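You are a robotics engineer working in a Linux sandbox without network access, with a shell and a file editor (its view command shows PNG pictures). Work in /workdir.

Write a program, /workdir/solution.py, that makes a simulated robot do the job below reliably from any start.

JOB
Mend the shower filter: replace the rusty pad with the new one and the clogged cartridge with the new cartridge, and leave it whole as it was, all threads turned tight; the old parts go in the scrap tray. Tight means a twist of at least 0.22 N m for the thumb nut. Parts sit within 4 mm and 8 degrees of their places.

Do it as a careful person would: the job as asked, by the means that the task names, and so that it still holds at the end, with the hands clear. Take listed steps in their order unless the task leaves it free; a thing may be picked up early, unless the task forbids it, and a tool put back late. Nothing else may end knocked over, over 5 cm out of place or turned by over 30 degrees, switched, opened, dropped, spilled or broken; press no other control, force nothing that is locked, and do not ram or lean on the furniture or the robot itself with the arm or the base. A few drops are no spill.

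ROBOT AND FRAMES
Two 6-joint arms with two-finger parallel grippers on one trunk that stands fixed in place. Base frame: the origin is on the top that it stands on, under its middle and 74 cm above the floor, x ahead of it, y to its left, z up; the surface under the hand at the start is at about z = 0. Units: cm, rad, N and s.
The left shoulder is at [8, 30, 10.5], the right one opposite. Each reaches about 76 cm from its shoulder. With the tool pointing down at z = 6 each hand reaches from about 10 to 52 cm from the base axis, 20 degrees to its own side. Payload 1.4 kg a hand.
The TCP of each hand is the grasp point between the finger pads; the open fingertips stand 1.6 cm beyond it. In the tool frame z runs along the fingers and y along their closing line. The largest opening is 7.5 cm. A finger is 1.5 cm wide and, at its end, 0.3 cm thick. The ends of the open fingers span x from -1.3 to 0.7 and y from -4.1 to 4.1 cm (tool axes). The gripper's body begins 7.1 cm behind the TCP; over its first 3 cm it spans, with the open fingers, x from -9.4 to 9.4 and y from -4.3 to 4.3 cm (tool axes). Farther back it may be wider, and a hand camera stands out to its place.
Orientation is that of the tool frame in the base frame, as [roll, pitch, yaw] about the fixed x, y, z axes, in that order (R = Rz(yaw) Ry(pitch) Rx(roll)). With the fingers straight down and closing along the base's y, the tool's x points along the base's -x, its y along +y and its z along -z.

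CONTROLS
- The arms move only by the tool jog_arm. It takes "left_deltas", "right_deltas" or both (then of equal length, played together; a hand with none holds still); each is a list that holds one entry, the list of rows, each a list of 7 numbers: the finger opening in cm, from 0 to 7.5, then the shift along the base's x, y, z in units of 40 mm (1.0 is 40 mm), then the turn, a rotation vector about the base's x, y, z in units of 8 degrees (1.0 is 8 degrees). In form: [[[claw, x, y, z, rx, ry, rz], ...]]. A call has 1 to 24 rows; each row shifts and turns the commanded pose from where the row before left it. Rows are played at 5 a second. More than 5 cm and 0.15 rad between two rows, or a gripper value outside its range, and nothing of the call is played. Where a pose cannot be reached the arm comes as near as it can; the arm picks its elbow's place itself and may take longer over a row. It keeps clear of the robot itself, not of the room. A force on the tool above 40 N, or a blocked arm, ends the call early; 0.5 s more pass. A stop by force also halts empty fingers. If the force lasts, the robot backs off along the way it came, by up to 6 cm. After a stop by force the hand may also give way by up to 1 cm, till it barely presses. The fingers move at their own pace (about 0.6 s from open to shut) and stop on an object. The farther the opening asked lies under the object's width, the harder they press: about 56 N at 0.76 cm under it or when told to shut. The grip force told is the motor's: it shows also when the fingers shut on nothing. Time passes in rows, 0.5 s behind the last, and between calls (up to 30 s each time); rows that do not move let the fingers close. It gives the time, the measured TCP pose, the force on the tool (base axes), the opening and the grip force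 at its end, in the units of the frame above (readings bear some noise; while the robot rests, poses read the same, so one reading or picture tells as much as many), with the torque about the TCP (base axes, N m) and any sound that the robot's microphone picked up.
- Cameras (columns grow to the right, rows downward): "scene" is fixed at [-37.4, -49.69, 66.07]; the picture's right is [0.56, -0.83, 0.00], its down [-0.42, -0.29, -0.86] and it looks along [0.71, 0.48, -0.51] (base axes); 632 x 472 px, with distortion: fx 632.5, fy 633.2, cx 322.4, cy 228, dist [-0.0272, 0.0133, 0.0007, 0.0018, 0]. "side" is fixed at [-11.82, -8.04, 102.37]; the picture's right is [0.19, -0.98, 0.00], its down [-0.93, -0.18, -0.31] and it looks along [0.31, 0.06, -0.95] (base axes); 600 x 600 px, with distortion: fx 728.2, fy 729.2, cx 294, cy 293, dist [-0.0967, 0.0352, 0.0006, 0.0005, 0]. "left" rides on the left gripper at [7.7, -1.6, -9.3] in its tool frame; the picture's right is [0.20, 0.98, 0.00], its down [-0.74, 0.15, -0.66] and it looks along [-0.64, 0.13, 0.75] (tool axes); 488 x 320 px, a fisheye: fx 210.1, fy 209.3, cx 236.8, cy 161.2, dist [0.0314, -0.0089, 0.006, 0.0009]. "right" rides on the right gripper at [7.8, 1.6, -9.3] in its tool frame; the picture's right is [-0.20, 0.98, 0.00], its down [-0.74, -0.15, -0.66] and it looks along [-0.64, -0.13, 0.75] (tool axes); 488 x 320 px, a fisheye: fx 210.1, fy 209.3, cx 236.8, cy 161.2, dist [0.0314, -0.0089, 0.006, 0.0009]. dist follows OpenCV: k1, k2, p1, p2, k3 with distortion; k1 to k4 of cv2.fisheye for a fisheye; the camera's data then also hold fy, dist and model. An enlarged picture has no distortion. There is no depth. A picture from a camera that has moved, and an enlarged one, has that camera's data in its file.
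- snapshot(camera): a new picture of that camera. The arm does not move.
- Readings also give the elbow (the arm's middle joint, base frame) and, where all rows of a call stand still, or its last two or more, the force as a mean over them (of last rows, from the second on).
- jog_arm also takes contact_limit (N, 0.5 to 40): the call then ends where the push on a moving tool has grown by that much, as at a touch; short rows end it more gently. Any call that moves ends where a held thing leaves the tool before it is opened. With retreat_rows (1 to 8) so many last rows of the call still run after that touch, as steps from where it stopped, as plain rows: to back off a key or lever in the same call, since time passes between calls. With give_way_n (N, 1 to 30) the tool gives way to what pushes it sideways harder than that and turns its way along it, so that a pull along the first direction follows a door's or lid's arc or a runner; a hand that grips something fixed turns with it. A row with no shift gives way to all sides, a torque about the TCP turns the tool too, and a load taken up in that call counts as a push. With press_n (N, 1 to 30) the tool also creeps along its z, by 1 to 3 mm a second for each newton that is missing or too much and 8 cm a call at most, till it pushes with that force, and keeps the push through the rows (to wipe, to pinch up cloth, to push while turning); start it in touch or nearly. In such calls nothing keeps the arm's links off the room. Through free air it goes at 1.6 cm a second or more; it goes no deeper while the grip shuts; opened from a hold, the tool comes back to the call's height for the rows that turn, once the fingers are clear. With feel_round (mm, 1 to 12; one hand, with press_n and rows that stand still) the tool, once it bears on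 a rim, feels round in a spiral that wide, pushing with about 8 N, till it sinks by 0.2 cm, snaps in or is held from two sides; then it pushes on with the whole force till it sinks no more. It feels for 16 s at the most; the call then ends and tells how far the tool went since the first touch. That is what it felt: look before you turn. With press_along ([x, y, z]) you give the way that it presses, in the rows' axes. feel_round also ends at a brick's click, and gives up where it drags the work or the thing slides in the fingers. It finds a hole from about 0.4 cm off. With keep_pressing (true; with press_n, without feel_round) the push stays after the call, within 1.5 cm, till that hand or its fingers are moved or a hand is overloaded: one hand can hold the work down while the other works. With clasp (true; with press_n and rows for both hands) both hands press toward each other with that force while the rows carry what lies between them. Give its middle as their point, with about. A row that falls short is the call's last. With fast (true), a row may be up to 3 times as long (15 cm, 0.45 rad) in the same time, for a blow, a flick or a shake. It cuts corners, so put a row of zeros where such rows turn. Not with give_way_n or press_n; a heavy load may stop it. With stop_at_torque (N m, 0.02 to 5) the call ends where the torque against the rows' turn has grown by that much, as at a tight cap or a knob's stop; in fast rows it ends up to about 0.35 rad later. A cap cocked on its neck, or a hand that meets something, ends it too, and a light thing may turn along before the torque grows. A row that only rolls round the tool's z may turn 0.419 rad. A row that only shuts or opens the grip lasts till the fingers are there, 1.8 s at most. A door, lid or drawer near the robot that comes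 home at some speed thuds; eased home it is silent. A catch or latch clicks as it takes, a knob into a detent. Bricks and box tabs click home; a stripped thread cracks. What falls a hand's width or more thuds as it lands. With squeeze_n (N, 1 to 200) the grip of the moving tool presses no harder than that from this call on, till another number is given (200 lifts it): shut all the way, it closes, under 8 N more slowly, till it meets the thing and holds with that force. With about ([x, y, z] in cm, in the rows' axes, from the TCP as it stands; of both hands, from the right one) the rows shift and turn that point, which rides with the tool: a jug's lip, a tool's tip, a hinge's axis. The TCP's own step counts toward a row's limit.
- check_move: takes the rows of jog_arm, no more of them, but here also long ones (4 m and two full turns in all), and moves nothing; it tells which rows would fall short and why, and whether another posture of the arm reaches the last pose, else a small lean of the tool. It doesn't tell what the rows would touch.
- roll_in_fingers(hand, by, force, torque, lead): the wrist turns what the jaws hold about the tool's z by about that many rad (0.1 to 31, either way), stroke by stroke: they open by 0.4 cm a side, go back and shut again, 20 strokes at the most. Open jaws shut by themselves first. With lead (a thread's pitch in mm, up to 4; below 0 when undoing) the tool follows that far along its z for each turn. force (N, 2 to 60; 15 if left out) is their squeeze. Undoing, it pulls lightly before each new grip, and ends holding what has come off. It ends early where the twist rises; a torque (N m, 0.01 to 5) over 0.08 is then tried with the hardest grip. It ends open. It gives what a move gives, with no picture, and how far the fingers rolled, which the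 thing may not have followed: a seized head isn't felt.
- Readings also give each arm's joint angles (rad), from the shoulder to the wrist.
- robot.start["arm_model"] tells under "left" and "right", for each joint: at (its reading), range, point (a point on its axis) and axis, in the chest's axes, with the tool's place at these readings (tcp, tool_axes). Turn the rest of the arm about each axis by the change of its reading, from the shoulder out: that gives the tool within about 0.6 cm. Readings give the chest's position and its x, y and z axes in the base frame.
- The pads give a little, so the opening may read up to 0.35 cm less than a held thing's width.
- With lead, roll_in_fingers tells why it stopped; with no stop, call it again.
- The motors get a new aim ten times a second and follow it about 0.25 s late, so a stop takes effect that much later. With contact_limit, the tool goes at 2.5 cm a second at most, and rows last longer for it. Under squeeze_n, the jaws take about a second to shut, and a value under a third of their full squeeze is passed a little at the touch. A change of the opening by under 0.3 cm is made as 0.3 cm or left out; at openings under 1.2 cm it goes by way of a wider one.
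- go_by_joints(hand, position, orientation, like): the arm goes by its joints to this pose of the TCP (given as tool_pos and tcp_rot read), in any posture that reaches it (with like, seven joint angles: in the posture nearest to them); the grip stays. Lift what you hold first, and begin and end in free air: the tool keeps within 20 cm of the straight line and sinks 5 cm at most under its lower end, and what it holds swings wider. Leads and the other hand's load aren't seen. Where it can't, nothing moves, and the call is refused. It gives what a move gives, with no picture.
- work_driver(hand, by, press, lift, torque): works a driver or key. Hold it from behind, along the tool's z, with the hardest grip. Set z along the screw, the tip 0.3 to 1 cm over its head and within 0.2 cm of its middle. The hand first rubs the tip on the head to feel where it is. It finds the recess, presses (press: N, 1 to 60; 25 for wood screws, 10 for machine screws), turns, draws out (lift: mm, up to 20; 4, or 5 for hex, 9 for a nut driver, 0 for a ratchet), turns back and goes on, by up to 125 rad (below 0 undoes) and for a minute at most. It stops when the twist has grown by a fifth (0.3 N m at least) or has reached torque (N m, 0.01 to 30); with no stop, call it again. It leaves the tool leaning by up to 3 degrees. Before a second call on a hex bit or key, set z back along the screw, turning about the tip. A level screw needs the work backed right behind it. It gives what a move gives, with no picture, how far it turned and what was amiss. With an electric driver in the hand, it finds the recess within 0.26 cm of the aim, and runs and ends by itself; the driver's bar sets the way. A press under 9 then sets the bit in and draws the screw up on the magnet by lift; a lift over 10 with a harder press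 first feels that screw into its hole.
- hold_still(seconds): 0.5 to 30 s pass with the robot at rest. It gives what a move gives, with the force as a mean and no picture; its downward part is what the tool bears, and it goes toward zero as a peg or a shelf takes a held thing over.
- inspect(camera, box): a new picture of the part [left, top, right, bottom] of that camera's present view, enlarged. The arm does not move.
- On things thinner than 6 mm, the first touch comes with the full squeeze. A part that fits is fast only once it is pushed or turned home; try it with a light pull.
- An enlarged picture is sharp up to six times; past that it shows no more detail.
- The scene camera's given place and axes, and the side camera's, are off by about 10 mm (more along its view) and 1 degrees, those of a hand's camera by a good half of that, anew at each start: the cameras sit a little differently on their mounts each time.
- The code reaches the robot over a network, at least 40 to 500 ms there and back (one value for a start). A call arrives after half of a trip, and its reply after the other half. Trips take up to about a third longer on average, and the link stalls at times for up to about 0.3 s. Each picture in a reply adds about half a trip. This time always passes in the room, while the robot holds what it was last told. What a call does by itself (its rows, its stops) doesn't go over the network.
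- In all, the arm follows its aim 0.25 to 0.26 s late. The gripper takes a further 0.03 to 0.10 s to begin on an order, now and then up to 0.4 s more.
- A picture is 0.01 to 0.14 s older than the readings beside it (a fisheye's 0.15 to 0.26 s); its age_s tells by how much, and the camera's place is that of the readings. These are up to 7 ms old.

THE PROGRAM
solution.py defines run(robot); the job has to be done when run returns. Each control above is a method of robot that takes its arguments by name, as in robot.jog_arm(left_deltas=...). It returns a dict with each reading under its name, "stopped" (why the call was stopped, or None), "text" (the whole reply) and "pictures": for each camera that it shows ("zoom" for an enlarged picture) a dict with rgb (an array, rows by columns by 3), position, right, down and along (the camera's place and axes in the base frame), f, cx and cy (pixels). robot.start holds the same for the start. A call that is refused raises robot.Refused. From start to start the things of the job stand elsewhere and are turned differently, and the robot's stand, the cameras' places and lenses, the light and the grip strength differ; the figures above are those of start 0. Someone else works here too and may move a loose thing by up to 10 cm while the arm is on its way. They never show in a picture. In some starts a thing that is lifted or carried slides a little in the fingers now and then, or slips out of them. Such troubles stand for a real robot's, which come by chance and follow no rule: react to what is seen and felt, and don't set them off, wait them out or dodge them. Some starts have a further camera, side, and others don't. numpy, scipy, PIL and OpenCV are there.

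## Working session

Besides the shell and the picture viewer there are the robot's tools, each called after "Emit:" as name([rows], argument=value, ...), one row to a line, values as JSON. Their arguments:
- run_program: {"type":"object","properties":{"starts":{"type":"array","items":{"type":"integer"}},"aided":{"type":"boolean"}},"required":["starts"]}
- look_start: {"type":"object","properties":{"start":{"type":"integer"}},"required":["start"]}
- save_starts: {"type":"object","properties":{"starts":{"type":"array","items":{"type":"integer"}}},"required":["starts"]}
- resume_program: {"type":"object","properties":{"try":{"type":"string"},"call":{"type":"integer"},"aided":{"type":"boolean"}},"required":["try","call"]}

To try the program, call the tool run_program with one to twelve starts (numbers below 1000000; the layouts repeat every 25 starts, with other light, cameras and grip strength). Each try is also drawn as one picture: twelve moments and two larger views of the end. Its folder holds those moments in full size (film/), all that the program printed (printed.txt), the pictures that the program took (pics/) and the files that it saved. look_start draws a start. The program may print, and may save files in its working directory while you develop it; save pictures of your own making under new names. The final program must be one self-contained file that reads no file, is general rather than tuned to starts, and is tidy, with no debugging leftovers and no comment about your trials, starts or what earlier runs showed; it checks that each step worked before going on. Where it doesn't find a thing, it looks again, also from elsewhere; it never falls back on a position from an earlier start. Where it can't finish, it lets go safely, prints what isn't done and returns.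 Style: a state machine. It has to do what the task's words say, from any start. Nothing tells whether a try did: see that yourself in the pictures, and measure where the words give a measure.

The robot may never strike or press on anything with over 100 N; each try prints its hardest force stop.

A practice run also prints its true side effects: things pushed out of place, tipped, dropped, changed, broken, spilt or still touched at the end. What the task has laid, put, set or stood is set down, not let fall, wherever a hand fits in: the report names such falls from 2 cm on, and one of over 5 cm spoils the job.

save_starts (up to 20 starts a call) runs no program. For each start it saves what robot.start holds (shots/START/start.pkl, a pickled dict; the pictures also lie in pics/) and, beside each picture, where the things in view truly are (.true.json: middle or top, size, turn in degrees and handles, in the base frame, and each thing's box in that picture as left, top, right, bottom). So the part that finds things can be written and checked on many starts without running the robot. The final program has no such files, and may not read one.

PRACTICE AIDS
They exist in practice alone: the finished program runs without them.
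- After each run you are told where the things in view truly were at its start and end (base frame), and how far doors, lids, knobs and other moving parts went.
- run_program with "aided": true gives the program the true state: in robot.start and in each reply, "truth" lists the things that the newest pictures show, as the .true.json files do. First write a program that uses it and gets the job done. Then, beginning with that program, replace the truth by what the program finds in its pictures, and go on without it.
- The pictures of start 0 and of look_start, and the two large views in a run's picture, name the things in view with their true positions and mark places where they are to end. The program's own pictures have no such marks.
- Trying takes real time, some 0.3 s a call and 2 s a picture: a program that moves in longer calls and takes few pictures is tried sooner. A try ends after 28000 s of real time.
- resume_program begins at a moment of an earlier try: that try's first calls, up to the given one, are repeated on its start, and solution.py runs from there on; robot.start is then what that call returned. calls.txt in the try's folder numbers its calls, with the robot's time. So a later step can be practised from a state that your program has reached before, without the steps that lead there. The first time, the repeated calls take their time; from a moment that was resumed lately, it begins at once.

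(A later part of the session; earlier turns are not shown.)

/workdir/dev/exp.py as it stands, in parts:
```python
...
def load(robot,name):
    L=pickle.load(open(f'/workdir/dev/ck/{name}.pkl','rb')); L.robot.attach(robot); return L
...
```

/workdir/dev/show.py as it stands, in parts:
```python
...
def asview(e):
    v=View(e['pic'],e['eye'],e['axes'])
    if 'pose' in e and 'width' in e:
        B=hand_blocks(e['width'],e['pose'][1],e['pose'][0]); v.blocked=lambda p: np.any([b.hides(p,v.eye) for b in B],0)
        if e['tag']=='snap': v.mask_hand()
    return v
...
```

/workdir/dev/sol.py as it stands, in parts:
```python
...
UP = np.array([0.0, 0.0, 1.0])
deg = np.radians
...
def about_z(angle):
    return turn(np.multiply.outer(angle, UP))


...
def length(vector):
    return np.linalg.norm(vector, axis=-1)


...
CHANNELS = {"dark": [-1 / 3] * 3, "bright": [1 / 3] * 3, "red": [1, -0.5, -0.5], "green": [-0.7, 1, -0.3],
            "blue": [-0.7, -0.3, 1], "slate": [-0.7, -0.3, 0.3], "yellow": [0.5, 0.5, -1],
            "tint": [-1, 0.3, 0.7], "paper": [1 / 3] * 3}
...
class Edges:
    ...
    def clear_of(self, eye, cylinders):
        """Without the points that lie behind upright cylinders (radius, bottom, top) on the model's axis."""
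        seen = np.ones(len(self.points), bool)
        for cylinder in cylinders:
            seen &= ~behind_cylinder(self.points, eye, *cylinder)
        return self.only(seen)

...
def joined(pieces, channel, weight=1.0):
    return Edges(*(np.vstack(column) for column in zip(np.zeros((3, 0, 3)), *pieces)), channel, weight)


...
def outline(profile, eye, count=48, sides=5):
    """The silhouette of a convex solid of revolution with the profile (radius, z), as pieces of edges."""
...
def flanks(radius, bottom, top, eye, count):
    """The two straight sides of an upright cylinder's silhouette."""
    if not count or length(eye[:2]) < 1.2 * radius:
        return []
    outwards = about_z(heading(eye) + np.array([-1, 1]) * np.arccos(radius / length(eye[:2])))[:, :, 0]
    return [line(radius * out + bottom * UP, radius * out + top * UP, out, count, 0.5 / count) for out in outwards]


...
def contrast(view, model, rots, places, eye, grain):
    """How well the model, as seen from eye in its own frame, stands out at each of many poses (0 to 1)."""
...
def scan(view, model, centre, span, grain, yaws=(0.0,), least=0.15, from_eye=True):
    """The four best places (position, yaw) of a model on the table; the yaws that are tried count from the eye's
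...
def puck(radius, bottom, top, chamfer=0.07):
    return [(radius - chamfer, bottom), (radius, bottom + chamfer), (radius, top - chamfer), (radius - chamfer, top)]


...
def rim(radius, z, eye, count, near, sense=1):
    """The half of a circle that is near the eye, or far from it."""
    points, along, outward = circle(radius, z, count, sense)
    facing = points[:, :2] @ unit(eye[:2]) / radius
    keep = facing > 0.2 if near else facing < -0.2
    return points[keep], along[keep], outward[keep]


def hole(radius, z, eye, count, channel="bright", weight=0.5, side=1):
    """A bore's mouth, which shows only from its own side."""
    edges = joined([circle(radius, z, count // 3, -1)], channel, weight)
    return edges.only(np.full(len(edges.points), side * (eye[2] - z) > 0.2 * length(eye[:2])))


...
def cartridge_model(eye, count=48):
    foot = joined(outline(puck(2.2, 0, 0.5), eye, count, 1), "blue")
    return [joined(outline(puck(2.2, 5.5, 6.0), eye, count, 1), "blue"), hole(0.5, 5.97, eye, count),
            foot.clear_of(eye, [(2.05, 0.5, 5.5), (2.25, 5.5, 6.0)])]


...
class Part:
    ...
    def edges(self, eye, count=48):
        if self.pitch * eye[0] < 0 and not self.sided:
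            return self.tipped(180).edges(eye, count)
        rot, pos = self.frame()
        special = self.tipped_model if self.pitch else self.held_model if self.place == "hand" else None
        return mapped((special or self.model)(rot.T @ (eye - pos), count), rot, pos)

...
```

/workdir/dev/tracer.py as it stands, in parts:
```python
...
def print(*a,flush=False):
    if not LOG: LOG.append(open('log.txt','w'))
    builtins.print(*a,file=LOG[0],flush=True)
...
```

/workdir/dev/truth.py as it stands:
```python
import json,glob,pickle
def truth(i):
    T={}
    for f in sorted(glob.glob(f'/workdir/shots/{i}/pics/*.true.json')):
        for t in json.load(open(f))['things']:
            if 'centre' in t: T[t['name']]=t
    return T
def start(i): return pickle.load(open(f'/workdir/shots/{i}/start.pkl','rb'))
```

```bash
cd /workdir/dev; cat src/60_arm.py; cat tracer.py; cat g3.py; cat lg
```

```text
# ---------------------------------------------------------------- an arm

OPEN = 7.5
HARDEST = 200
ROUTE_TRIALS = (0, 0.0, 1.8), (200, 0.6, 1.8), (400, 1.0, 1.8), (600, 1.5, 1.8), (400, 0.7, 1.2), (600, 1.3, 0.9)
JOINT_MARGIN = 0.02
DRAG = np.array([3.0, 6.0, 5.0, 3.5, 4.5, 3.5]) * 1e-3     # how far friction holds each joint behind its aim
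STANCE_SCALE = np.array([30, 1, 1, 12, 15, 15])
LEVERS = np.array([35, 35, 30, 18, 14, 10])               # about how far each joint moves the hand for one rad
NO_LOAD = np.zeros((0, 4))
BATCH = 400                                               # postures that are tested at once


class Arm:
    """An arm with its hand camera. A posture is its six joint readings; a stance is the (bearing, radius, height,
    yaw, tilt, lean) of its tool about its foot, the yaw being counted from the bearing."""

    def __init__(self, robot, side, obstacles):
        self.robot, self.side, self.obstacles = robot, side, obstacles
        self.chain = Chain(robot.start, side)
        self.foot = at_height(self.chain.points[0], 0)
        self.q, self.slack, self.drag = self.chain.zero, np.zeros(6), np.zeros(6)
        self.claw, self.load, self.load_width = OPEN, NO_LOAD, 0.0
        self.random = np.random.default_rng(0)
        self.note(robot.start)
        self.visited, self.shunned = [self.q], []
        self.lens = robot.start["pictures"][side]
        view, rot = View(self.lens), self.read_rot
        self.calibration = Calibration(self.chain, (view.eye - self.read_pos) @ rot, view.axes @ rot)

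    # ---- readings

    def note(self, reply):
        def reading(name):
            return np.array(reply[f"{self.side}_{name}"], float)
        self.read_pos, self.read_rot = reading("tool_pos"), Rotation.from_euler("xyz", reading("tcp_rot")).as_matrix()
        q = solve_joints(self.chain.walk, self.read_pos, self.read_rot, reading("joint angles")[JOINTS])[0]
        self.q, self.slack = q, np.clip(self.slack + (q - self.q) / 0.004, -1, 1)
        self.width, self.torque = reading("width"), reading("torque")

    def walk(self, q):
        return self.calibration.walk(q, self.slack)

    def pose(self):
        return self.walk(self.q)[:2]

    # ---- pictures

    def view(self, picture, load=NO_LOAD):
        (pos, rot), (eye, axes) = self.pose(), self.calibration.mount()
        view = View(picture, pos + rot @ eye, axes @ rot.T)
        blocks = [*hand_blocks(self.width, rot, pos), Balls(load[:, :3] @ rot.T + pos, 1.35 * load[:, 3])]
        view.blocked = lambda points: np.any([block.hides(points, view.eye) for block in blocks], 0)
        return view

    def snapshot(self):
        return self.view(self.robot.snapshot(camera=self.side)["pictures"][self.side], self.load).mask_hand()

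    def zoom(self, point, radius):
        """An enlarged picture of what lies within radius of the point."""
        view = self.view(self.lens)
        half = max(25.0, view.f * np.arctan(radius / length(point - view.eye)))
        size = np.array(view.rgb.shape[1::-1])
        middle = np.clip(view.project(point), 20, size - 20)
        frame = [int(v) for v in (*np.maximum(middle - half, 0), *np.minimum(middle + half, size))]
        return self.view(self.robot.inspect(camera=self.side, box=frame)["pictures"]["zoom"])

    # ---- stances

    def stance(self, pos, rot):
        away = pos - self.foot
        turned = inverse(about_z(heading(away))) @ rot @ DOWN
        angles = Rotation.from_matrix(turned.reshape(-1, 3, 3)).as_euler("ZYX").reshape(pos.shape) * [1, 1, -1]
        return np.concatenate([np.stack([heading(away), length(away[..., :2]), pos[..., 2]], -1), angles], -1)

    def pose_at(self, stances):
        bearing, radius, z, yaw, tilt, lean = np.moveaxis(stances, -1, 0)
        pos = self.foot + np.stack([radius * np.cos(bearing), radius * np.sin(bearing), z], -1)
        return pos, tool_rot(bearing + yaw, tilt, lean)

    def mirrored(self, stance):
        """A stance whose bearing counts toward the robot's middle, for this arm."""
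        return np.array(stance) * [-np.sign(self.foot[1]), 1, 1, 1, 1, 1]

    def bearing(self, point):
        return heading(point - self.foot)

    def yaw_at(self, point):
        """The tool's yaw, counted from the point's bearing."""
        return wrap(heading(self.pose()[1][:, 1]) - np.pi / 2 - self.bearing(point))

    def reach(self, stances):
        """The joint readings at these stances, and how far they stay from the joints' limits."""
        guess = np.broadcast_to(self.chain.zero, stances.shape) * [0, 1, 1, 1, 1, 0]
        guess[..., [0, 5]] = stances[..., [0, 3]] * np.sign(self.chain.axes[[0, 5], 2])
        q, solved = solve_joints(self.walk, *self.pose_at(stances), guess)
        return q, np.where(solved, self.chain.margin(q), -1.0)

    def limb_balls(self, joints, upper_arm):
        """The centres of the balls that fill the upper arm, or the forearm and wrist."""
        ends = [(1, 2, 6)] if upper_arm else [(2, 3, 6), (3, 4, 2)]
        return np.concatenate([joints[..., a, None, :] + np.linspace(0, 1, count)[:, None]
                               * (joints[..., b, None, :] - joints[..., a, None, :]) for a, b, count in ends], -2)

    def hand(self, width=None, load=None):
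        balls = hand_balls(self.width if width is None else width, self.calibration.eye[1])
        return np.vstack([balls, self.load if load is None else load])

    def body(self, q):
        """The arm as an obstacle."""
        pos, rot, joints, _ = self.walk(q)
        hand = self.hand()[self.hand()[:, 3] > 0.6]
        limbs = np.vstack([self.limb_balls(joints, True), self.limb_balls(joints, False)])
        return Balls(np.vstack([hand[:, :3] @ rot.T + pos, limbs]), np.r_[hand[:, 3] + 1.5, np.full(len(limbs), 6.0)])

    def gap(self, q, obstacles, hand=None):
        """The gap of hand and forearm to the obstacles, and of the hand to its own upper arm."""
        hand = self.hand() if hand is None else hand
        if q.size > 6 * BATCH:
            batches = np.array_split(q.reshape(-1, 6), q.size // (6 * BATCH) + 1)
            return np.concatenate([self.gap(batch, obstacles, hand) for batch in batches]).reshape(q.shape[:-1])
        pos, rot, joints, _ = self.walk(q)
        centres = hand[:, :3] @ inverse(rot) + pos[..., None, :]
        upper_arm, forearm = self.limb_balls(joints, True), self.limb_balls(joints, False)
        gap = (length(centres[..., None, :] - upper_arm[..., None, :, :]).min(-1) - hand[:, 3] - 4.7).min(-1)
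        centres, radii = np.concatenate([centres, forearm], -2), np.r_[hand[:, 3], np.full(forearm.shape[-2], 4.2)]
        for obstacle in obstacles:
            gap = np.minimum(gap, (obstacle.distance(centres) - radii).min(-1))
        return gap

    def clearance(self, stances, obstacles, hand=None):
        """The gap and the joints' margin at these stances."""
        q, margin = self.reach(stances)
        return self.gap(q, obstacles, hand), margin

    def viewpoints(self, target, radius, distances, careful=False):
        """Free stances from which the camera has what lies within radius of the target in the clear part of its
        picture. A careful arm stays high and near its foot."""
        low, high = ([-0.9, 16, 18, -1, -0.5, 0], [0.9, 21, 27, 1, 0.2, 0]) if careful else (
            [-0.9, 15, 14, -2, -0.65, 0], [0.9, 45, 30, 2, 0.4, 0])
        stances = self.random.uniform(low, high, (25000, 6)) + self.bearing(target) * np.eye(6)[0]
        (pos, rot), (eye, axes) = self.pose_at(stances), self.calibration.mount()
        sight = apply(axes @ inverse(rot), target - pos - apply(rot, eye))
        (across, up), half = np.arctan2(sight[:, :2] * [1, -1], sight[:, 2:]).T, np.arctan(radius / length(sight))
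        stances = stances[(np.abs(across) + half < deg(45)) & (up + half < deg(42)) & (up - half / 2 > deg(4))
                          & (length(sight) > distances[0]) & (length(sight) < distances[1])][:600]
        if len(stances):
            gap, margin = self.clearance(stances, self.obstacles(self))
            stances = stances[(gap > (4.5 if careful else 3)) & (margin > 0.06)]
        return stances

    def posture(self, stances):
        """The joint readings at these stances, or as near them as the joints allow."""
        return np.clip(self.reach(stances)[0], self.chain.low + JOINT_MARGIN, self.chain.high - JOINT_MARGIN)

    def route(self, goal):
        """Postures that lead to the goal's clear of everything; a load is kept low and upright where it can be."""
        ends, obstacles = np.array([self.q, goal]), self.obstacles(self)
        gaps, (first, last) = self.gap(ends, obstacles), self.stance(*self.walk(ends)[:2])

        def blocked(q):
            away = length((q[:, None] - ends) * LEVERS)
            return self.gap(q, obstacles) < np.minimum(clearance, (gaps - 0.15 + 0.15 * away).min(1))

        for count, scatter, clearance in ROUTE_TRIALS if gaps[1] > 0 else ():
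            nodes = ends
            if count:
                mixes = 1.6 * self.random.random((count, 1)) + self.random.normal(-0.3, 0.25, (count, 6))
                noise = self.random.normal(0, scatter, (count, 6)) * [0.22, 7, 8, 0.6, 0.3, 0]
                noise[:, 2] = np.abs(noise[:, 2])
                stances = first + np.clip(mixes, 0, 1) * (last - first) + noise * (self.random.random((count, 6)) < 0.6)
                stances[::6, 2], stances[::6, 4] = self.random.uniform(18, 26, len(stances[::6])), deg(-25)
                postures = self.posture(stances)
                nodes = np.vstack([ends, postures[~blocked(postures)]])
            stances = self.stance(*self.walk(nodes)[:2])
            unease = (0.04 * stances[:, 2] + length(stances[:, 4:] - last[4:])) * bool(len(self.load))
            path = cheapest_path(nodes, LEVERS, unease, blocked)
            if path is not None:
                return path
        self.shunned.append(last)
        raise Trouble(f"the {self.side} arm finds no free way")

    # ---- motion

    def jog(self, rows, **limits):
        """Plays rows of (shift, turn); returns why the robot stopped them, if it did."""
        rows = [[float(self.claw), *map(float, row[:3] / 4), *map(float, row[3:] / deg(8))] for row in rows]
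        for i in range(0, len(rows), 24):
            reply = self.robot.jog_arm(**{self.side + "_deltas": [rows[i:i + 24]]}, **limits)
            self.note(reply)
            if len(self.load) and self.width < self.load_width - 0.8:
                self.load = NO_LOAD
                raise Trouble(f"the {self.side} hand has lost its load")
            if reply["stopped"]:
                return reply["stopped"]
        return None

    def follow(self, q, step=3.0, turn_step=0.12, rest=1, **limits):
        """Goes through closely spaced postures, of which the first is about the present one, easing in and out."""
        q = np.vstack([self.q, np.clip(q, self.chain.low, self.chain.high)])
        pos, rot = self.chain.walk(q)[:2]
        shifts, turns = length(np.diff(pos, axis=0)), length(turn_of(rot[1:] @ inverse(rot[:-1])))
        times = np.r_[0, np.cumsum(np.maximum(shifts / step, turns / turn_step))]
        count = int(times[-1]) + (3 if times[-1] > 2 else 1)
        pace = np.minimum(np.minimum(np.arange(1, count + 1), np.arange(count, 0, -1)), 2.5)
        moments = np.r_[0, np.cumsum(pace)] / pace.sum() * times[-1]
        q = np.stack([np.interp(moments, times, column) for column in q.T], -1)
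        drags = [self.drag]
        for change in np.diff(q, axis=0):
            drags.append(np.clip(drags[-1] + 2 * change, -DRAG, DRAG))
        pos, rot = self.chain.walk(q + drags - self.drag)[:2]
        self.drag = drags[-1]
        rows = np.c_[np.diff(pos, axis=0), turn_of(rot[1:] @ inverse(rot[:-1]))]
        return self.jog(np.vstack([rows, np.zeros((rest, 6))]), **limits)

    def trace(self, pos, rot, **options):
        """Goes through closely spaced poses."""
        return self.follow(solve_joints(self.walk, pos, rot, self.reach(self.stance(pos, rot))[0])[0], **options)

    def line(self, pos, rot=None, **options):
        """Goes straight to a pose."""
        here, facing = self.pose()
        swing = np.zeros(3) if rot is None else turn_of(rot @ facing.T)
        shares = np.linspace(0, 1, int(length(pos - here) + 10 * length(swing)) + 2)[:, None]
        return self.trace(here + shares * (pos - here), turn(shares * swing) @ facing, **options)

    def settle(self, pos, rot, tolerance=0.1, tries=6):
        """Corrects what the soft joints have left undone."""
        for _ in range(tries):
            here, facing = self.pose()
            miss, twist = length((pos - here) * [1, 1, 0.6]), length(turn_of(rot @ facing.T))
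            if miss < tolerance and twist < 0.01 + 0.1 * tolerance:
                break
            self.line(pos, rot, step=1.5, rest=0)

    def reach_for(self, pos, rot=None, **options):
        """Goes straight to a pose, where nothing should stop it."""
        stopped = self.line(pos, rot, **options)
        if stopped:
            raise Trouble(f"the {self.side} arm was stopped: {stopped}")

    def shift(self, way, **options):
        self.reach_for(self.pose()[0] + way, **options)

    def rise(self, height, **options):
        self.shift(height * UP, **options)

    def lower(self, pos, rot):
        """Goes down to a pose a stretch at a time, and no farther once something holds the hand back."""
        for stretches in range(int((self.pose()[0][2] - pos[2]) / 2.5) + 1, 0, -1):
            aim = at_height(pos, pos[2] + (self.pose()[0][2] - pos[2]) * (stretches - 1) / stretches)
            if self.line(aim, rot, step=1.3) or self.pose()[0][2] > aim[2] + 0.7:
                self.shunned.append(self.stance(pos, rot))
                raise Trouble(f"something holds the {self.side} hand back")

    def touch_down(self, depth):
        """Sinks in small steps until the hand falls behind its aim, then takes its weight off again; tells whether
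        it touched within depth."""
        self.rise(-0.5, rest=0)
        start = self.pose()[0][2]
        for sunk in np.arange(0.3, depth - 0.5, 0.3):
            self.rise(-0.3, rest=0)
            behind = self.pose()[0][2] - (start - sunk)
            if behind > 0.3:
                self.rise(behind, rest=0)
                return True
        return False

    def swing(self, axis, yaw, rise=0.0, **options):
        """Goes round an upright axis to this yaw."""
        pos, rot = self.pose()
        shares = np.linspace(0, 1, 30)
        turns = about_z(shares * (yaw - self.yaw_at(axis)))
        return self.trace(axis + apply(turns, pos - axis) + np.outer(shares * rise, UP), turns @ rot, **options)

    def travel(self, pos, rot):
        self.travel_to(self.stance(pos, rot), 0.0)

    def travel_to(self, stance, near_enough=0.1):
        goal = self.posture(stance)
        if np.abs(goal - self.q).max() > near_enough:
            corners = self.route(goal)
            postures = np.vstack([np.linspace(a, b, 25) for a, b in zip(corners, corners[1:])])
            stopped = self.follow(postures, step=2.5 if len(self.load) else 3.8)
            if stopped:
                raise Trouble(f"the {self.side} arm was stopped on its way: {stopped}")

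    def grip(self, opening, squeeze=HARDEST):
        self.claw, self.load = min(opening, OPEN), NO_LOAD
        self.jog(np.zeros((1, 6)), squeeze_n=squeeze)


"""dev wrapper: logs looks and states, keeps views, pickles the job at each state"""
from harness import *
import harness, sol, time
from sol import *
np.set_printoptions(precision=2,suppress=True,linewidth=220)
P=None; JOB=None; MAXSET=8
import builtins
LOG=[]
def print(*a,flush=False):
    if not LOG: LOG.append(open('log.txt','w'))
    builtins.print(*a,file=LOG[0],flush=True)
def both(*a): print(*a); builtins.print(*a)
sol.print=lambda *a: both('!!',P.n,*a)
def T(n):
    t=P.truth.get(n) if P else None
    return t
def tinfo(n,base=None,h=0):
    t=T(n)
    if t is None: return ''
    c=np.array(t['centre'],float)
    return ' | true %s tilt %s'%(c,t['tilt'])+('' if base is None else ' err %s'%(base+h/2*UP-c))
_fit=sol.fit_edges; FITS=[]
def fit_edges(view,model,*a,**k):
    f=_fit(view,model,*a,**k); FITS.append((view,model,f)); return f
sol.fit_edges=fit_edges
def bestfit():
    return max(FITS,key=lambda x:x[2].score) if FITS else None
def store(tag,**k):
    b=bestfit()
    if b is None: return '-'
    v,m,f=b; keep(v,tag,rot=f.rot,pos=f.pos,n=P.n,truth={a:dict(t) for a,t in P.truth.items()},**k)
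    return 'v%d %.2f/%d'%(len(harness.VIEWS)-1,f.score,f.count)
_fp=sol.fit_part
def fit_part(view,part,base,span):
    FITS.clear(); r=_fp(view,part,base,span); a=ARM[0]
    s=store('at '+part.name,name=part.name,base=np.array(base),span=span,pose=a.pose(),width=a.width,pitch=part.pitch,yaw=part.yaw)
    print('   look',a.side[0],part.name,'p%d'%part.pitch if part.pitch else '',s,'NONE' if r.score<GOOD_FIT else 'at %s moved %s'%(r.pos,r.pos-base)+(' yaw %.0f'%np.degrees(heading(r.rot[:,0])) if part.lying else '')+(' LEAN %.0f'%np.degrees(lean_of(r.rot)) if lean_of(r.rot)>.07 else ''),tinfo(part.name,r.pos,part.top)); return r
sol.fit_part=fit_part
ARM=[None]; _zoom=Arm.zoom
def zoom(arm,*a): ARM[0]=arm; return _zoom(arm,*a)
Arm.zoom=zoom
_note=Arm.note
def note(arm,reply):
    _note(arm,reply); arm.force=np.array(reply.get(arm.side+'_mean force',reply[arm.side+'_force']))
Arm.note=note
def upgrade(job):
    import truth
    class R: start=truth.start(0)
    fresh=Bench(R).parts
    for old,new in zip(job.bench.parts,fresh):
        keepv={k:v for k,v in old.__dict__.items() if k in('place','base','pitch','yaw')}
        old.__dict__.clear(); old.__dict__.update(new.__dict__); old.__dict__.update(keepv)
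_lif=sol.look_in_fingers
def look_in_fingers(arm,part,hold):
    FITS.clear(); r=_lif(arm,part,hold); pos,rot=arm.pose(); s=store('in '+part.name,name=part.name,hold=(hold.rot,hold.pos),pose=(pos,rot),width=arm.width)
    h=r or hold; c=pos+rot@(h.pos+part.top/2*h.rot[:,2])
    print('   hand',arm.side[0],part.name,s,'NONE' if r is None else 'shift %s turn %s'%(hold.rot.T@(r.pos-hold.pos),np.degrees(turn_of(hold.rot.T@r.rot))[:2]),'w',arm.width,tinfo(part.name,c)); return r
sol.look_in_fingers=look_in_fingers
def wrapm(cls,name,after):
    f=getattr(cls,name)
    def g(self,*a,**k):
        FITS.clear(); r=f(self,*a,**k); after(self,r,*a,**k); return r
    g.__name__=name; setattr(cls,name,g)
def st(arm):
    s=arm.stance(*arm.pose()); return '(%.0f,%.0f,%.0f,%.0f,%.0f)'%(np.degrees(s[0]),s[1],s[2],np.degrees(s[3]),np.degrees(s[4]))
def _sf(b,r,arm,site=None):
    x=bestfit(); s=store('filter')
    print('   sight',arm.side[0],st(arm),s,r,'tip off mm',None if b.site is None else (x[2].pos+16*x[2].rot[:,2]-b.on_rod(16))*10,np.round(x[2].shares,2))
wrapm(Bench,'sight_filter',_sf)
wrapm(Bench,'sight_fingers',lambda b,r,arm: print('   fingers',arm.side[0],store('fingers'),r))
_fs=sol.find_square
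def find_square(view,model,*a):
    FITS.clear(); r=_fs(view,model,*a)
    if FITS: print('   square',model.__name__,store(model.__name__),None if r is None else table_pose(r),[(round(float(f.score),2),f.count) for v,m,f in FITS],tinfo('leaflet' if 'leaf' in model.__name__ else 'scrap tray'))
    return r
sol.find_square=find_square
wrapm(Arm,'touch_down',lambda arm,r,d: print('   touch',r,'base',JOB.held_base(),'F',arm.force,'w',arm.width))
_snap=Arm.snapshot
def snapshot(arm):
    v=_snap(arm); keep(v,'snap',n=P.n,truth={a:dict(t) for a,t in P.truth.items()},pose=arm.pose(),width=arm.width); print('   snap',arm.side[0],st(arm),'v%d'%(len(harness.VIEWS)-1)); return v
Arm.snapshot=snapshot
_jog=Arm.jog; SAID=set()
def jog(arm,rows,**k):
    r=_jog(arm,rows,**k)
    if r: print('   STOP',arm.side[0],P.n,r,st(arm))
    t=P.last['text']
    for l in t.split('\n'):
        if not l.startswith(('t:','left','right','chest')) and l not in SAID: SAID.add(l); print('   TEXT',P.n,l[:200])
    return r
Arm.jog=jog
_swing=Arm.swing; SW=[]
def swing(arm,axis,yaw,rise=0.0,**k):
    z=arm.pose()[0][2]; y=arm.yaw_at(axis); r=_swing(arm,axis,yaw,rise,**k)
    if arm.claw==0: SW.append('%.0f/%.2f/%.2f'%(np.degrees(arm.yaw_at(axis)-y),arm.pose()[0][2]-z,arm.torque[2])+('!' if r else ''))
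    return r
Arm.swing=swing
_rise=Arm.rise
def rise(arm,h,**k):
    p=arm.pose()[0]; r=_rise(arm,h,**k)
    if len(arm.load) and h<-.7: print('   sink %.2f'%h,'did',arm.pose()[0]-p,'base-rod',JOB.held_base()-JOB.bench.on_rod(0),'F',arm.force)
    return r
Arm.rise=rise
wrapm(Job,'on_thread',lambda j,r: print('   on_thread',r,'base',j.held_base()-j.bench.on_rod(0)))
wrapm(Job,'tighten',lambda j,r,*a: print('   tighten %.2f'%r,'idle %.2f'%a[1],'w',j.move.arm.width,'nut z %.2f'%j.nut.base[2]))
wrapm(Bench,'tray_shift',lambda b,r,*a: print('   tray_shift',r))
_lr=sol.looks_rusty
def looks_rusty(view,part):
    r=_lr(view,part); print('   rusty',part.name,r); return r
sol.looks_rusty=looks_rusty
_lower=Arm.lower
def lower(arm,pos,rot):
    r=_lower(arm,pos,rot)
    if len(arm.load): print('   lowered, off',arm.pose()[0]-pos,'F',arm.force,'w',arm.width)
    return r
Arm.lower=lower
_shift=Arm.shift
def shift(arm,way,**k):
    p=arm.pose()[0]; r=_shift(arm,way,**k)
    if way[2]==0 and length(way)>.5: print('   shift',way,'did',arm.pose()[0]-p,'F',arm.force)
    return r
Arm.shift=shift
def tl(h): return np.degrees(np.arctan2(-h.rot[2,0],-h.rot[2,2]))
sol.rusty_pad_model=sol.held_bell_model=None
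def drive(robot,ck=None,stop=None,first=None):
    global P,JOB
    LOG.clear(); harness.VIEWS.clear(); SAID.clear()
    if ck:
        JOB,name=pickle.load(open(ck,'rb')); P=JOB.robot; P.attach(robot); upgrade(JOB); state=getattr(JOB,first or name)
    else:
        P=Proxy(robot); JOB=Job(P); state=JOB.calibrate
    t0=time.time(); c0=time.process_time(); print('clock',time.strftime('%H:%M:%S'))
    try:
        while state is not None:
            m=JOB.move; name=state.__name__
            if name!='choose':
                print('[%d t%.0f real%.0f cpu%.0f] %s'%(P.n,P.last['t'],time.time()-t0,time.process_time()-c0,name),*([m.part.name,m.arm.side,'%s>%s'%(m.part.place,m.goal),m.target,'tilt %.0f'%tl(m.grasp),'' if not m.landing else 'pitch %d>%d tilt2 %.0f'%(m.part.pitch,m.landing[0],tl(m.landing[1]))] if name=='take' else []),flush=True)
            pickle.dump((JOB,name),open('ck_%04d_%s.pkl'%(P.n,name),'wb'))
            if stop and stop(JOB,name): break
            if JOB.setbacks>MAXSET: break
            state=JOB.step(state)
            if SW: print('   swings',' '.join(SW),tinfo('thumb nut')); SW.clear()
            if name in('calibrate',): print('   site',JOB.bench.site,tinfo('filter bell'))
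        both('end: calls',P.n,'t',P.last['t'],'real %.0f cpu %.0f'%(time.time()-t0,time.process_time()-c0),'setbacks',JOB.setbacks)
    except Exception: both(traceback.format_exc())
    finally: dump(P)
# ---- practice only: drop parts on purpose in mid-carry
DROP=dict(p=0,at=None,left=0,rng=None)
_lift=Job.lift
def lift(job):
    D=DROP; D['at']=None
    if D['p'] and D['left'] and not job.move.landing and D['rng'].random()<D['p']*(2 if job.move.part.height>5 else 1):
        D['at']=D['rng'].uniform(4,22)+(job.move.part.hover('rod') if job.move.part.place=='rod' else 0)*.8
    return _lift(job)
lift.__name__='lift'; Job.lift=lift
_jog2=Arm.jog
def jog2(arm,rows,**k):
    D=DROP
    if D['at'] is None or not len(arm.load): return _jog2(arm,rows,**k)
    rows=np.array(rows); way=np.cumsum(length(rows[:,:3]))
    if way[-1]<D['at']: D['at']-=way[-1]; return _jog2(arm,rows,**k)
    i=int(np.argmax(way>=D['at'])); D['at']=None; D['left']-=1; rows=np.vstack([rows[:i+3],np.zeros((6,6))])
    R=[[float(min(7.5,arm.width+1.2)) if i<=j<i+3 else 0.,*map(float,r[:3]/4),*map(float,r[3:]/deg(8))] for j,r in enumerate(rows)]
    for j in range(0,len(R),24): arm.note(arm.robot.jog_arm(**{arm.side+'_deltas':[R[j:j+24]]}))
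    arm.load=NO_LOAD; both('DROPPED',JOB.move.part.name,'from',JOB.held_base().round()); raise Trouble('dropped')
Arm.jog=jog2
def dropping(robot,p=.25,n=3):
    global MAXSET; MAXSET=10
    DROP.update(p=p,left=n,at=None,rng=np.random.default_rng(int(robot.start['pictures']['left']['rgb'].sum())))
    drive(robot,stop=lambda j,n: n=='screw')
from t1 import *
def cases(run,name,last=False):
    V=views(run); out=[]
    for i,e in enumerate(V):
        if e['tag']!='snap': continue
        t=e['truth'].get(name)
        if t and 60<t['tilt']<120:
            v=asview(e); c=np.array(t['centre'],float); px=v.project(c)
            if v.shows(px,10): out.append((run,i,e,c,t))
    return out
if __name__=='__main__':
    C=[]
    for r in ('039_start208','039_start209','039_start210'):
        c=cases(r,'clogged cartridge'); print(r,len(c),[x[1] for x in c][:12]); C+=c[:14]
    pickle.dump(C,open('/tmp/lyingcart.pkl','wb')); ims=[]
    for r,i,e,c,t in C[:3]+C[14:17]+C[28:31]:
        im=pic(e); px=asview(e).project(c).astype(int); cv2.circle(im,tuple(map(int,px)),35,(255,0,0),1); ims.append(label(im,'%s %d'%(r[-3:],i)))
    mont(ims,'a',3)
#!/bin/bash
# lg run pattern count
grep -v -E 'TEXT|square' /workdir/runs/$1/log.txt | awk "/$2/{f=1} f" | grep -v -E "${4:-zzzz}" | head -$3 | sed -E 's/ +/ /g; s/ real[0-9]+ cpu[0-9]+//; s/\[ /[/g' | cut -c1-160
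```

```bash
cd /workdir/dev; cat t1.py show.py dbg.py mont.py harness.py; python3 g3.py
```

```text
from show import *
import time
from truth import start
class R:
    def __init__(s): s.start=start(0)
B=Bench(R()); nut,ring,bell,disc,oc,op,npad,nc=B.parts
class Ar:
    def __init__(s,e): s.v=asview(e); s.e=e; s.width=e['width']
    def zoom(s,*a): return s.v
    def pose(s): return s.e['pose']
if __name__=='__main__':
    V=views('031_start13'); ims=[]
    for sn,e in zip([e for e in V if e['tag']=='snap'],[e for e in V if e['tag']=='lying']):
        v=asview(sn); t=time.time(); g=replace(bell,pitch=90)
        c=scan(v,lambda eye:g.edges(eye,18),np.array([20,-20,0.]),16,.6,deg(np.arange(-90,90,15)),.42); t=time.time()-t
        up=scan(v,lambda eye:bell.edges(eye,18),np.array([20,-20,0.]),16,.45,[0.],.42)
        out=[]
        for base,g.yaw in c[:1]:
            for w in (g,g.tipped(180)):
                f=fit_part(asview(e),w,base,1.2); out.append('%.2f %s top %.0f %s'%(f.score,f.pos,np.degrees(wrap(heading(f.rot[:,0])+(w.pitch<0)*np.pi)),np.round(f.shares,1)))
                if f.score>.7 and len(ims)<6: ims.append(overlay(asview(e),w.edges,f.rot,f.pos))
        ups=[round(fit_part(asview(e),w,b,1.2).score,2) for b,_ in up for w in(bell,bell.tipped(180))]
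        print('%.1fs'%t,len(c),' | '.join(out),'upright',ups)
    mont(ims,'a',3,420)
import sys,glob; from harness import *; from sol import *; from mont import mont
class Lazy(list):
    def __getitem__(s,i):
        if isinstance(i,slice): return [s[j] for j in range(len(s))[i]]
        e=dict(list.__getitem__(s,i)); e['pic']=dict(e['pic'],rgb=cv2.imdecode(e['pic']['rgb'],1)); return e
def views(run):
    d=sorted(glob.glob(f'/workdir/runs/{run}*'))[0]
    if os.path.exists(d+'/views.pkl'): return pickle.load(open(d+'/views.pkl','rb'))
    f=open(d+'/views.pks','rb'); L=Lazy()
    try:
        while True: L.append(pickle.load(f))
    except Exception: return L
def asview(e):
    v=View(e['pic'],e['eye'],e['axes'])
    if 'pose' in e and 'width' in e:
        B=hand_blocks(e['width'],e['pose'][1],e['pose'][0]); v.blocked=lambda p: np.any([b.hides(p,v.eye) for b in B],0)
        if e['tag']=='snap': v.mask_hand()
    return v
def pic(e,g=.7): return (255*(e['pic']['rgb']/255.)**g).astype(np.uint8)
if __name__=='__main__':
    V=views(sys.argv[1]); sel=eval('V[%s]'%sys.argv[2]) if len(sys.argv)>2 else V
    mont([label(overlay(asview(e),whole_filter_model,e['fit'].rot,e['fit'].pos) if e['tag']=='filter' else pic(e),e['tag']) for e in sel],'a',int(sys.argv[3]) if len(sys.argv)>3 else 4,int(sys.argv[4]) if len(sys.argv)>4 else 320)
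import numpy as np, cv2
def overlay(view,model,rot,pos,gamma=.7,col=(0,255,0),im=None):
    if im is None: im=(255*(view.lens['rgb']/255.)**gamma).astype(np.uint8)
    for e in model(rot.T@(view.eye-pos)):
        if not len(e.points): continue
        W=e.points@rot.T+pos; b=view.blocked(W)
        for q,bb in zip(view.project(W),b):
            if np.abs(q).max()<5000: cv2.circle(im,(int(round(q[0]*8)),int(round(q[1]*8))),8,(255,0,255) if bb else col,-1,cv2.LINE_AA,3)
    return im
def label(im,t):
    im=np.ascontiguousarray(im); cv2.putText(im,t,(4,16),0,.5,(0,0,0),3); cv2.putText(im,t,(4,16),0,.5,(255,255,0),1); return im
import cv2,numpy as np
def mont(ims,path,cols=4,size=None):
    ims=[np.ascontiguousarray(i) for i in ims]
    if size: ims=[cv2.resize(i,(size,int(size*i.shape[0]/i.shape[1])),interpolation=cv2.INTER_AREA) for i in ims]
    h=max(i.shape[0] for i in ims); w=max(i.shape[1] for i in ims)
    R=(len(ims)+cols-1)//cols; o=np.zeros((R*h,cols*w,3),np.uint8)
    for k,i in enumerate(ims): o[k//cols*h:k//cols*h+i.shape[0],k%cols*w:k%cols*w+i.shape[1]]=i
    cv2.imwrite('/workdir/view/'+path+'.png',o[...,::-1])
"""dev harness: logging proxy, checkpoints, overlays"""
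import sys,pickle,os,time,traceback; sys.path.insert(0,'/workdir/dev')
import numpy as np, cv2
import sol
from dbg import *
np.set_printoptions(precision=2,suppress=True,linewidth=220)
class Proxy:
    def __init__(s,robot): s.r=robot; s.start=robot.start; s.Refused=robot.Refused; s.n=0; s.log=[]; s.truth={}; s.last=robot.start; s.see(robot.start)
    def see(s,r):
        t=r.get('truth')
        if t:
            for x in (t if isinstance(t,list) else t.values()):
                if isinstance(x,dict) and 'centre' in x: s.truth[x['name']]=x
    def __getstate__(s): return dict(n=s.n,truth=s.truth)
    def __setstate__(s,d): s.__dict__.update(d)
    def attach(s,robot): s.r=robot; s.start=robot.start; s.Refused=robot.Refused; s.log=[]; s.last=robot.start
    def __getattr__(s,name):
        if name.startswith('_') or name in ('r','log','start'): raise AttributeError(name)
        f=getattr(s.r,name)
        def call(**k):
            r=f(**k); s.n+=1; s.see(r); s.last=r if 't' in r else s.last
            s.log.append((s.n,name,k,{a:b for a,b in r.items() if a!='pictures'}))
            return r
        return call
    def T(s,n): return np.array(s.truth[n]['centre'],float)
VIEWS=[]
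def keep(view,tag,**k):
    pic=dict(view.lens); pic['rgb']=cv2.imencode('.jpg',pic['rgb'],[cv2.IMWRITE_JPEG_QUALITY,98,cv2.IMWRITE_JPEG_SAMPLING_FACTOR,0x111111])[1]
    with open('views.pks','ab') as f: pickle.dump(dict(pic=pic,eye=view.eye,axes=view.axes,tag=tag,**k),f)
    VIEWS.append(0)
def dump(p): pickle.dump(p.log,open('calls.pkl','wb'))
039_start208 109 [68, 69, 70, 71, 83, 85, 89, 92, 95, 97, 101, 104]
039_start209 46 [55, 56, 57, 58, 62, 63, 65, 69, 76, 81, 86, 89]
039_start210 15 [131, 133, 134, 135, 137, 151, 162, 174, 176, 177, 192, 203]
```

View /workdir/view/a.png

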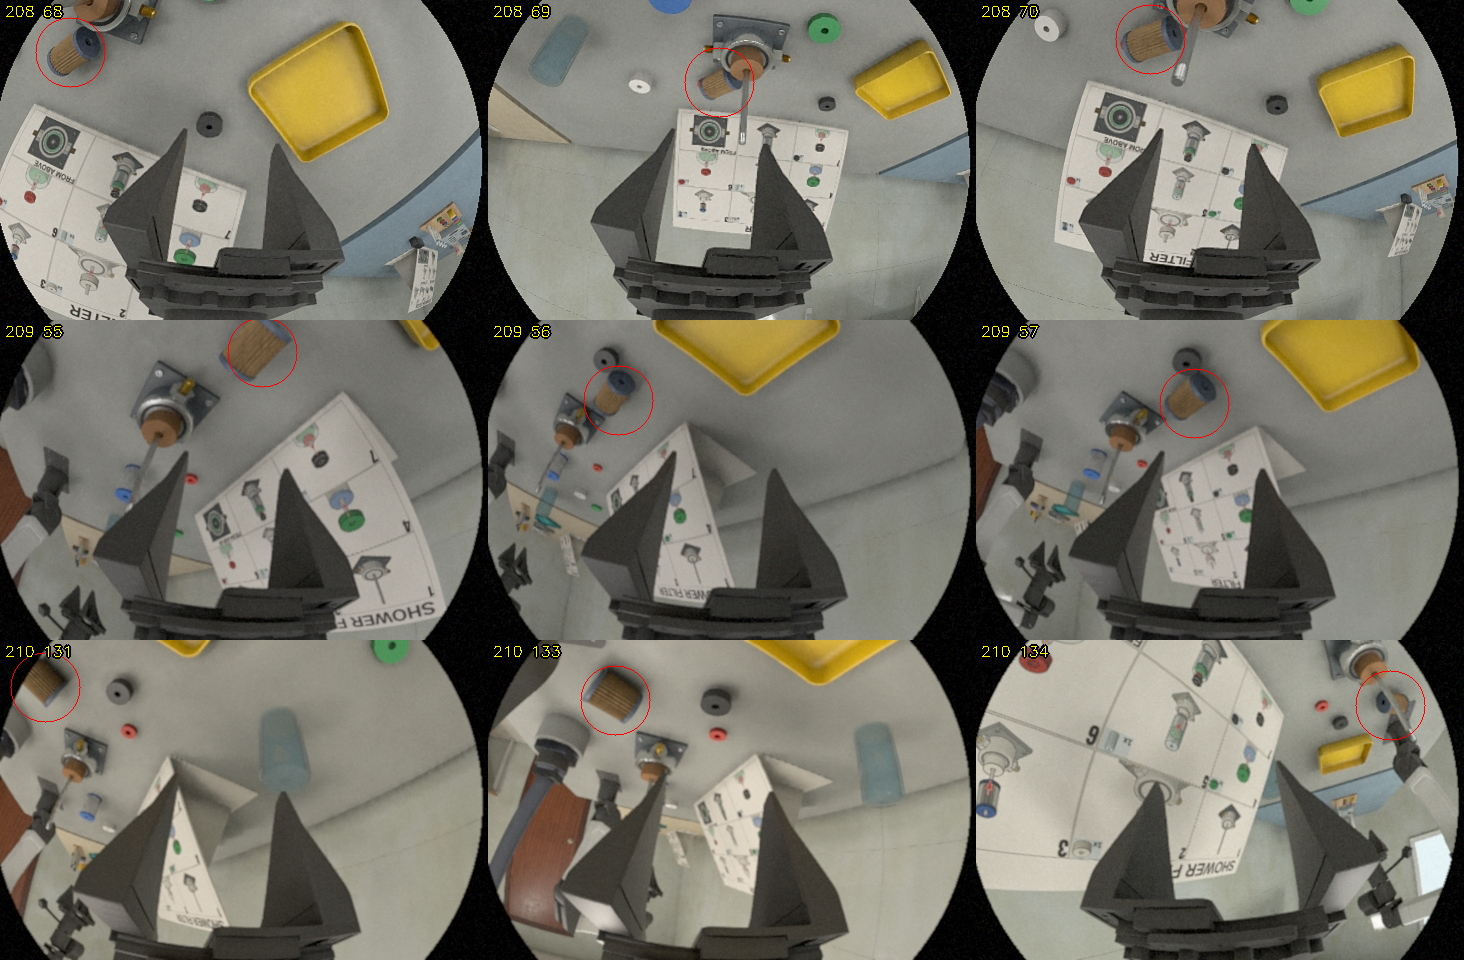

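```bash
cd /workdir/dev; cat > g6.py <<'EOF'
from t1 import *
import sol
sol.CHANNELS['rust']=[1,0,-1]
def m1(eye,count=48):
    foot = joined(outline(puck(2.2, 0, 0.5), eye, count, 1), "slate")
    return [joined(outline(puck(2.2, 5.5, 6.0), eye, count, 1), "slate"), hole(0.5, 5.97, eye, count),
            foot.clear_of(eye, [(2.05, 0.5, 5.5), (2.25, 5.5, 6.0)]), joined(flanks(2.05,0.6,5.4,eye,count//4),'rust').clear_of(eye,[(2.25,5.5,6.0)])]
def m2(eye,count=48):
    return [*cartridge_model(eye,count), joined(flanks(2.05,0.6,5.4,eye,count//4),'rust').clear_of(eye,[(2.25,5.5,6.0)])]
def m3(eye,count=48):
    wall=joined([*flanks(2.05,0.6,5.4,eye,count//6), rim(2.2,5.5,eye,count,True)],'rust')
    n=2*(count//6); wall.outward[n:]=UP
    return [joined(outline(puck(2.2,0,6),eye,count,0),'slate'),hole(0.5, 5.97, eye, count),wall.clear_of(eye,[(2.15,5.5,6.0)])]
C=pickle.load(open('/tmp/lyingcart.pkl','rb'))
for r,i,e,c,t in C:
    v=asview(e); out=[]
    for m in (cartridge_model,m1,m2,m3):
        g=replace(oc,pitch=90,model=m,place='unknown')
        cs=scan(v,lambda eye:g.edges(eye,18),c,12,.6,deg(np.arange(-90,90,15)),.2)
        s=[]
        for b,y in cs[:2]:
            s.append('%.2f%s'%(contrast(v,lambda eye:g.edges(eye,18),about_z(np.array([y])),b[None],about_z(-y)@(v.eye-b),.6)[0],'*' if length((b-c)[:2])<3.5 else ' '))
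        out.append(' '.join(s).ljust(11))
    print(r[-3:],i,'d%.0f'%length(c-v.eye),' | '.join(out))
EOF
python3 g6.py
```

```text
208 68 d31 0.41  0.34* | 0.68* 0.41  | 0.41* 0.24  | 0.66* 0.34 
208 69 d36 0.36* 0.37* | 0.64* 0.53  | 0.42* 0.29* | 0.64* 0.57 
208 70 d27 0.36* 0.36  | 0.65* 0.33  | 0.37* 0.26  | 0.68* 0.30 
208 71 d24 0.30* 0.33  | 0.53  0.42* | 0.35* 0.31  | 0.51  0.48*
208 83 d50 0.34* 0.30* | 0.46* 0.38  | 0.40* 0.15  | 0.49* 0.33 
208 85 d42 0.40* 0.33  | 0.59* 0.54  | 0.33* 0.26  | 0.55  0.51*
208 89 d44 0.39  0.38  | 0.60* 0.58  | 0.30* 0.30* | 0.61  0.48*
208 92 d42 0.39* 0.38  | 0.62* 0.47  | 0.39* 0.25  | 0.56* 0.47 
208 95 d46 0.38  0.33  | 0.61* 0.46  | 0.41* 0.25  | 0.57* 0.44 
208 97 d43 0.37  0.33  | 0.53* 0.44  | 0.36* 0.27  | 0.60* 0.39 
208 101 d38 0.42  0.39* | 0.70* 0.53  | 0.37* 0.25  | 0.67* 0.56 
208 104 d39 0.40  0.39* | 0.52  0.47* | 0.35* 0.26  | 0.58  0.44*
208 108 d37 0.39* 0.36  | 0.59* 0.51  | 0.36* 0.27  | 0.62  0.53*
208 111 d23 0.36* 0.34* | 0.53  0.49* | 0.41* 0.26* | 0.54  0.48*
209 55 d22 0.39  0.31  | 0.48* 0.43  | 0.32* 0.27  | 0.45* 0.43 
209 56 d34 0.35  0.34  | 0.50* 0.47  | 0.34* 0.29  | 0.47* 0.43 
209 57 d30 0.38  0.33* | 0.55* 0.46  | 0.34* 0.26  | 0.58* 0.44 
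209 58 d44 0.43  0.42* | 0.53  0.53* | 0.36  0.32  | 0.60  0.48 
209 62 d35 0.39  0.37* | 0.52* 0.47  | 0.35* 0.28  | 0.54  0.53*
209 63 d30 0.47* 0.38  | 0.59* 0.43  | 0.40* 0.32* | 0.59* 0.49 
209 65 d52 0.51  0.44  | 0.55  0.50  | 0.45* 0.35  | 0.57  0.53*
209 69 d52 0.43  0.43* | 0.52* 0.45  | 0.40* 0.33* | 0.53  0.52*
209 76 d31 0.39  0.33  | 0.60* 0.45  | 0.44* 0.30  | 0.64* 0.45 
209 81 d33 0.35  0.31  | 0.56* 0.45  | 0.31* 0.26  | 0.63* 0.41 
209 86 d31 0.41* 0.32  | 0.49* 0.31  | 0.42* 0.23  | 0.56* 0.29 
209 89 d52 0.23* 0.20  | 0.37  0.34  | 0.21        | 0.40  0.36 
209 97 d29 0.42  0.40* | 0.63* 0.44  | 0.47* 0.30  | 0.65* 0.43 
209 99 d30 0.41  0.31* | 0.54* 0.38  | 0.33* 0.31  | 0.61* 0.38 
210 131 d35 0.42  0.37  | 0.48  0.47  | 0.32  0.29* | 0.44  0.44*
210 133 d27 0.50* 0.40  | 0.62* 0.47  | 0.51* 0.31  | 0.74* 0.49 
210 134 d49 0.42  0.42* | 0.58* 0.50  | 0.36* 0.34  | 0.62* 0.50 
210 135 d36 0.37  0.33* | 0.53* 0.45  | 0.37* 0.32  | 0.56* 0.45 
210 137 d48 0.44  0.37* | 0.49* 0.47  | 0.44* 0.32* | 0.51  0.51*
210 151 d27 0.34  0.30  | 0.40  0.42  | 0.30* 0.27  | 0.46  0.42*
210 162 d44 0.38* 0.34* | 0.50* 0.38  | 0.44* 0.26* | 0.54* 0.52 
210 174 d45 0.38  0.32  | 0.49  0.43* | 0.32  0.30* | 0.55* 0.49 
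210 176 d36 0.41  0.38  | 0.56  0.55* | 0.36* 0.30  | 0.61  0.55*
210 177 d48 0.41  0.39* | 0.52* 0.45  | 0.44* 0.31* | 0.53* 0.50 
210 192 d27 0.35  0.33  | 0.45  0.42  | 0.27  0.30* | 0.45  0.39*
210 203 d44 0.40* 0.34* | 0.51* 0.40  | 0.47* 0.29* | 0.55* 0.52 
210 218 d45 0.51  0.48  | 0.56* 0.51  | 0.43* 0.41  | 0.62* 0.52 
210 221 d37 0.37  0.32* | 0.53* 0.47  | 0.39* 0.31  | 0.54* 0.36 
```

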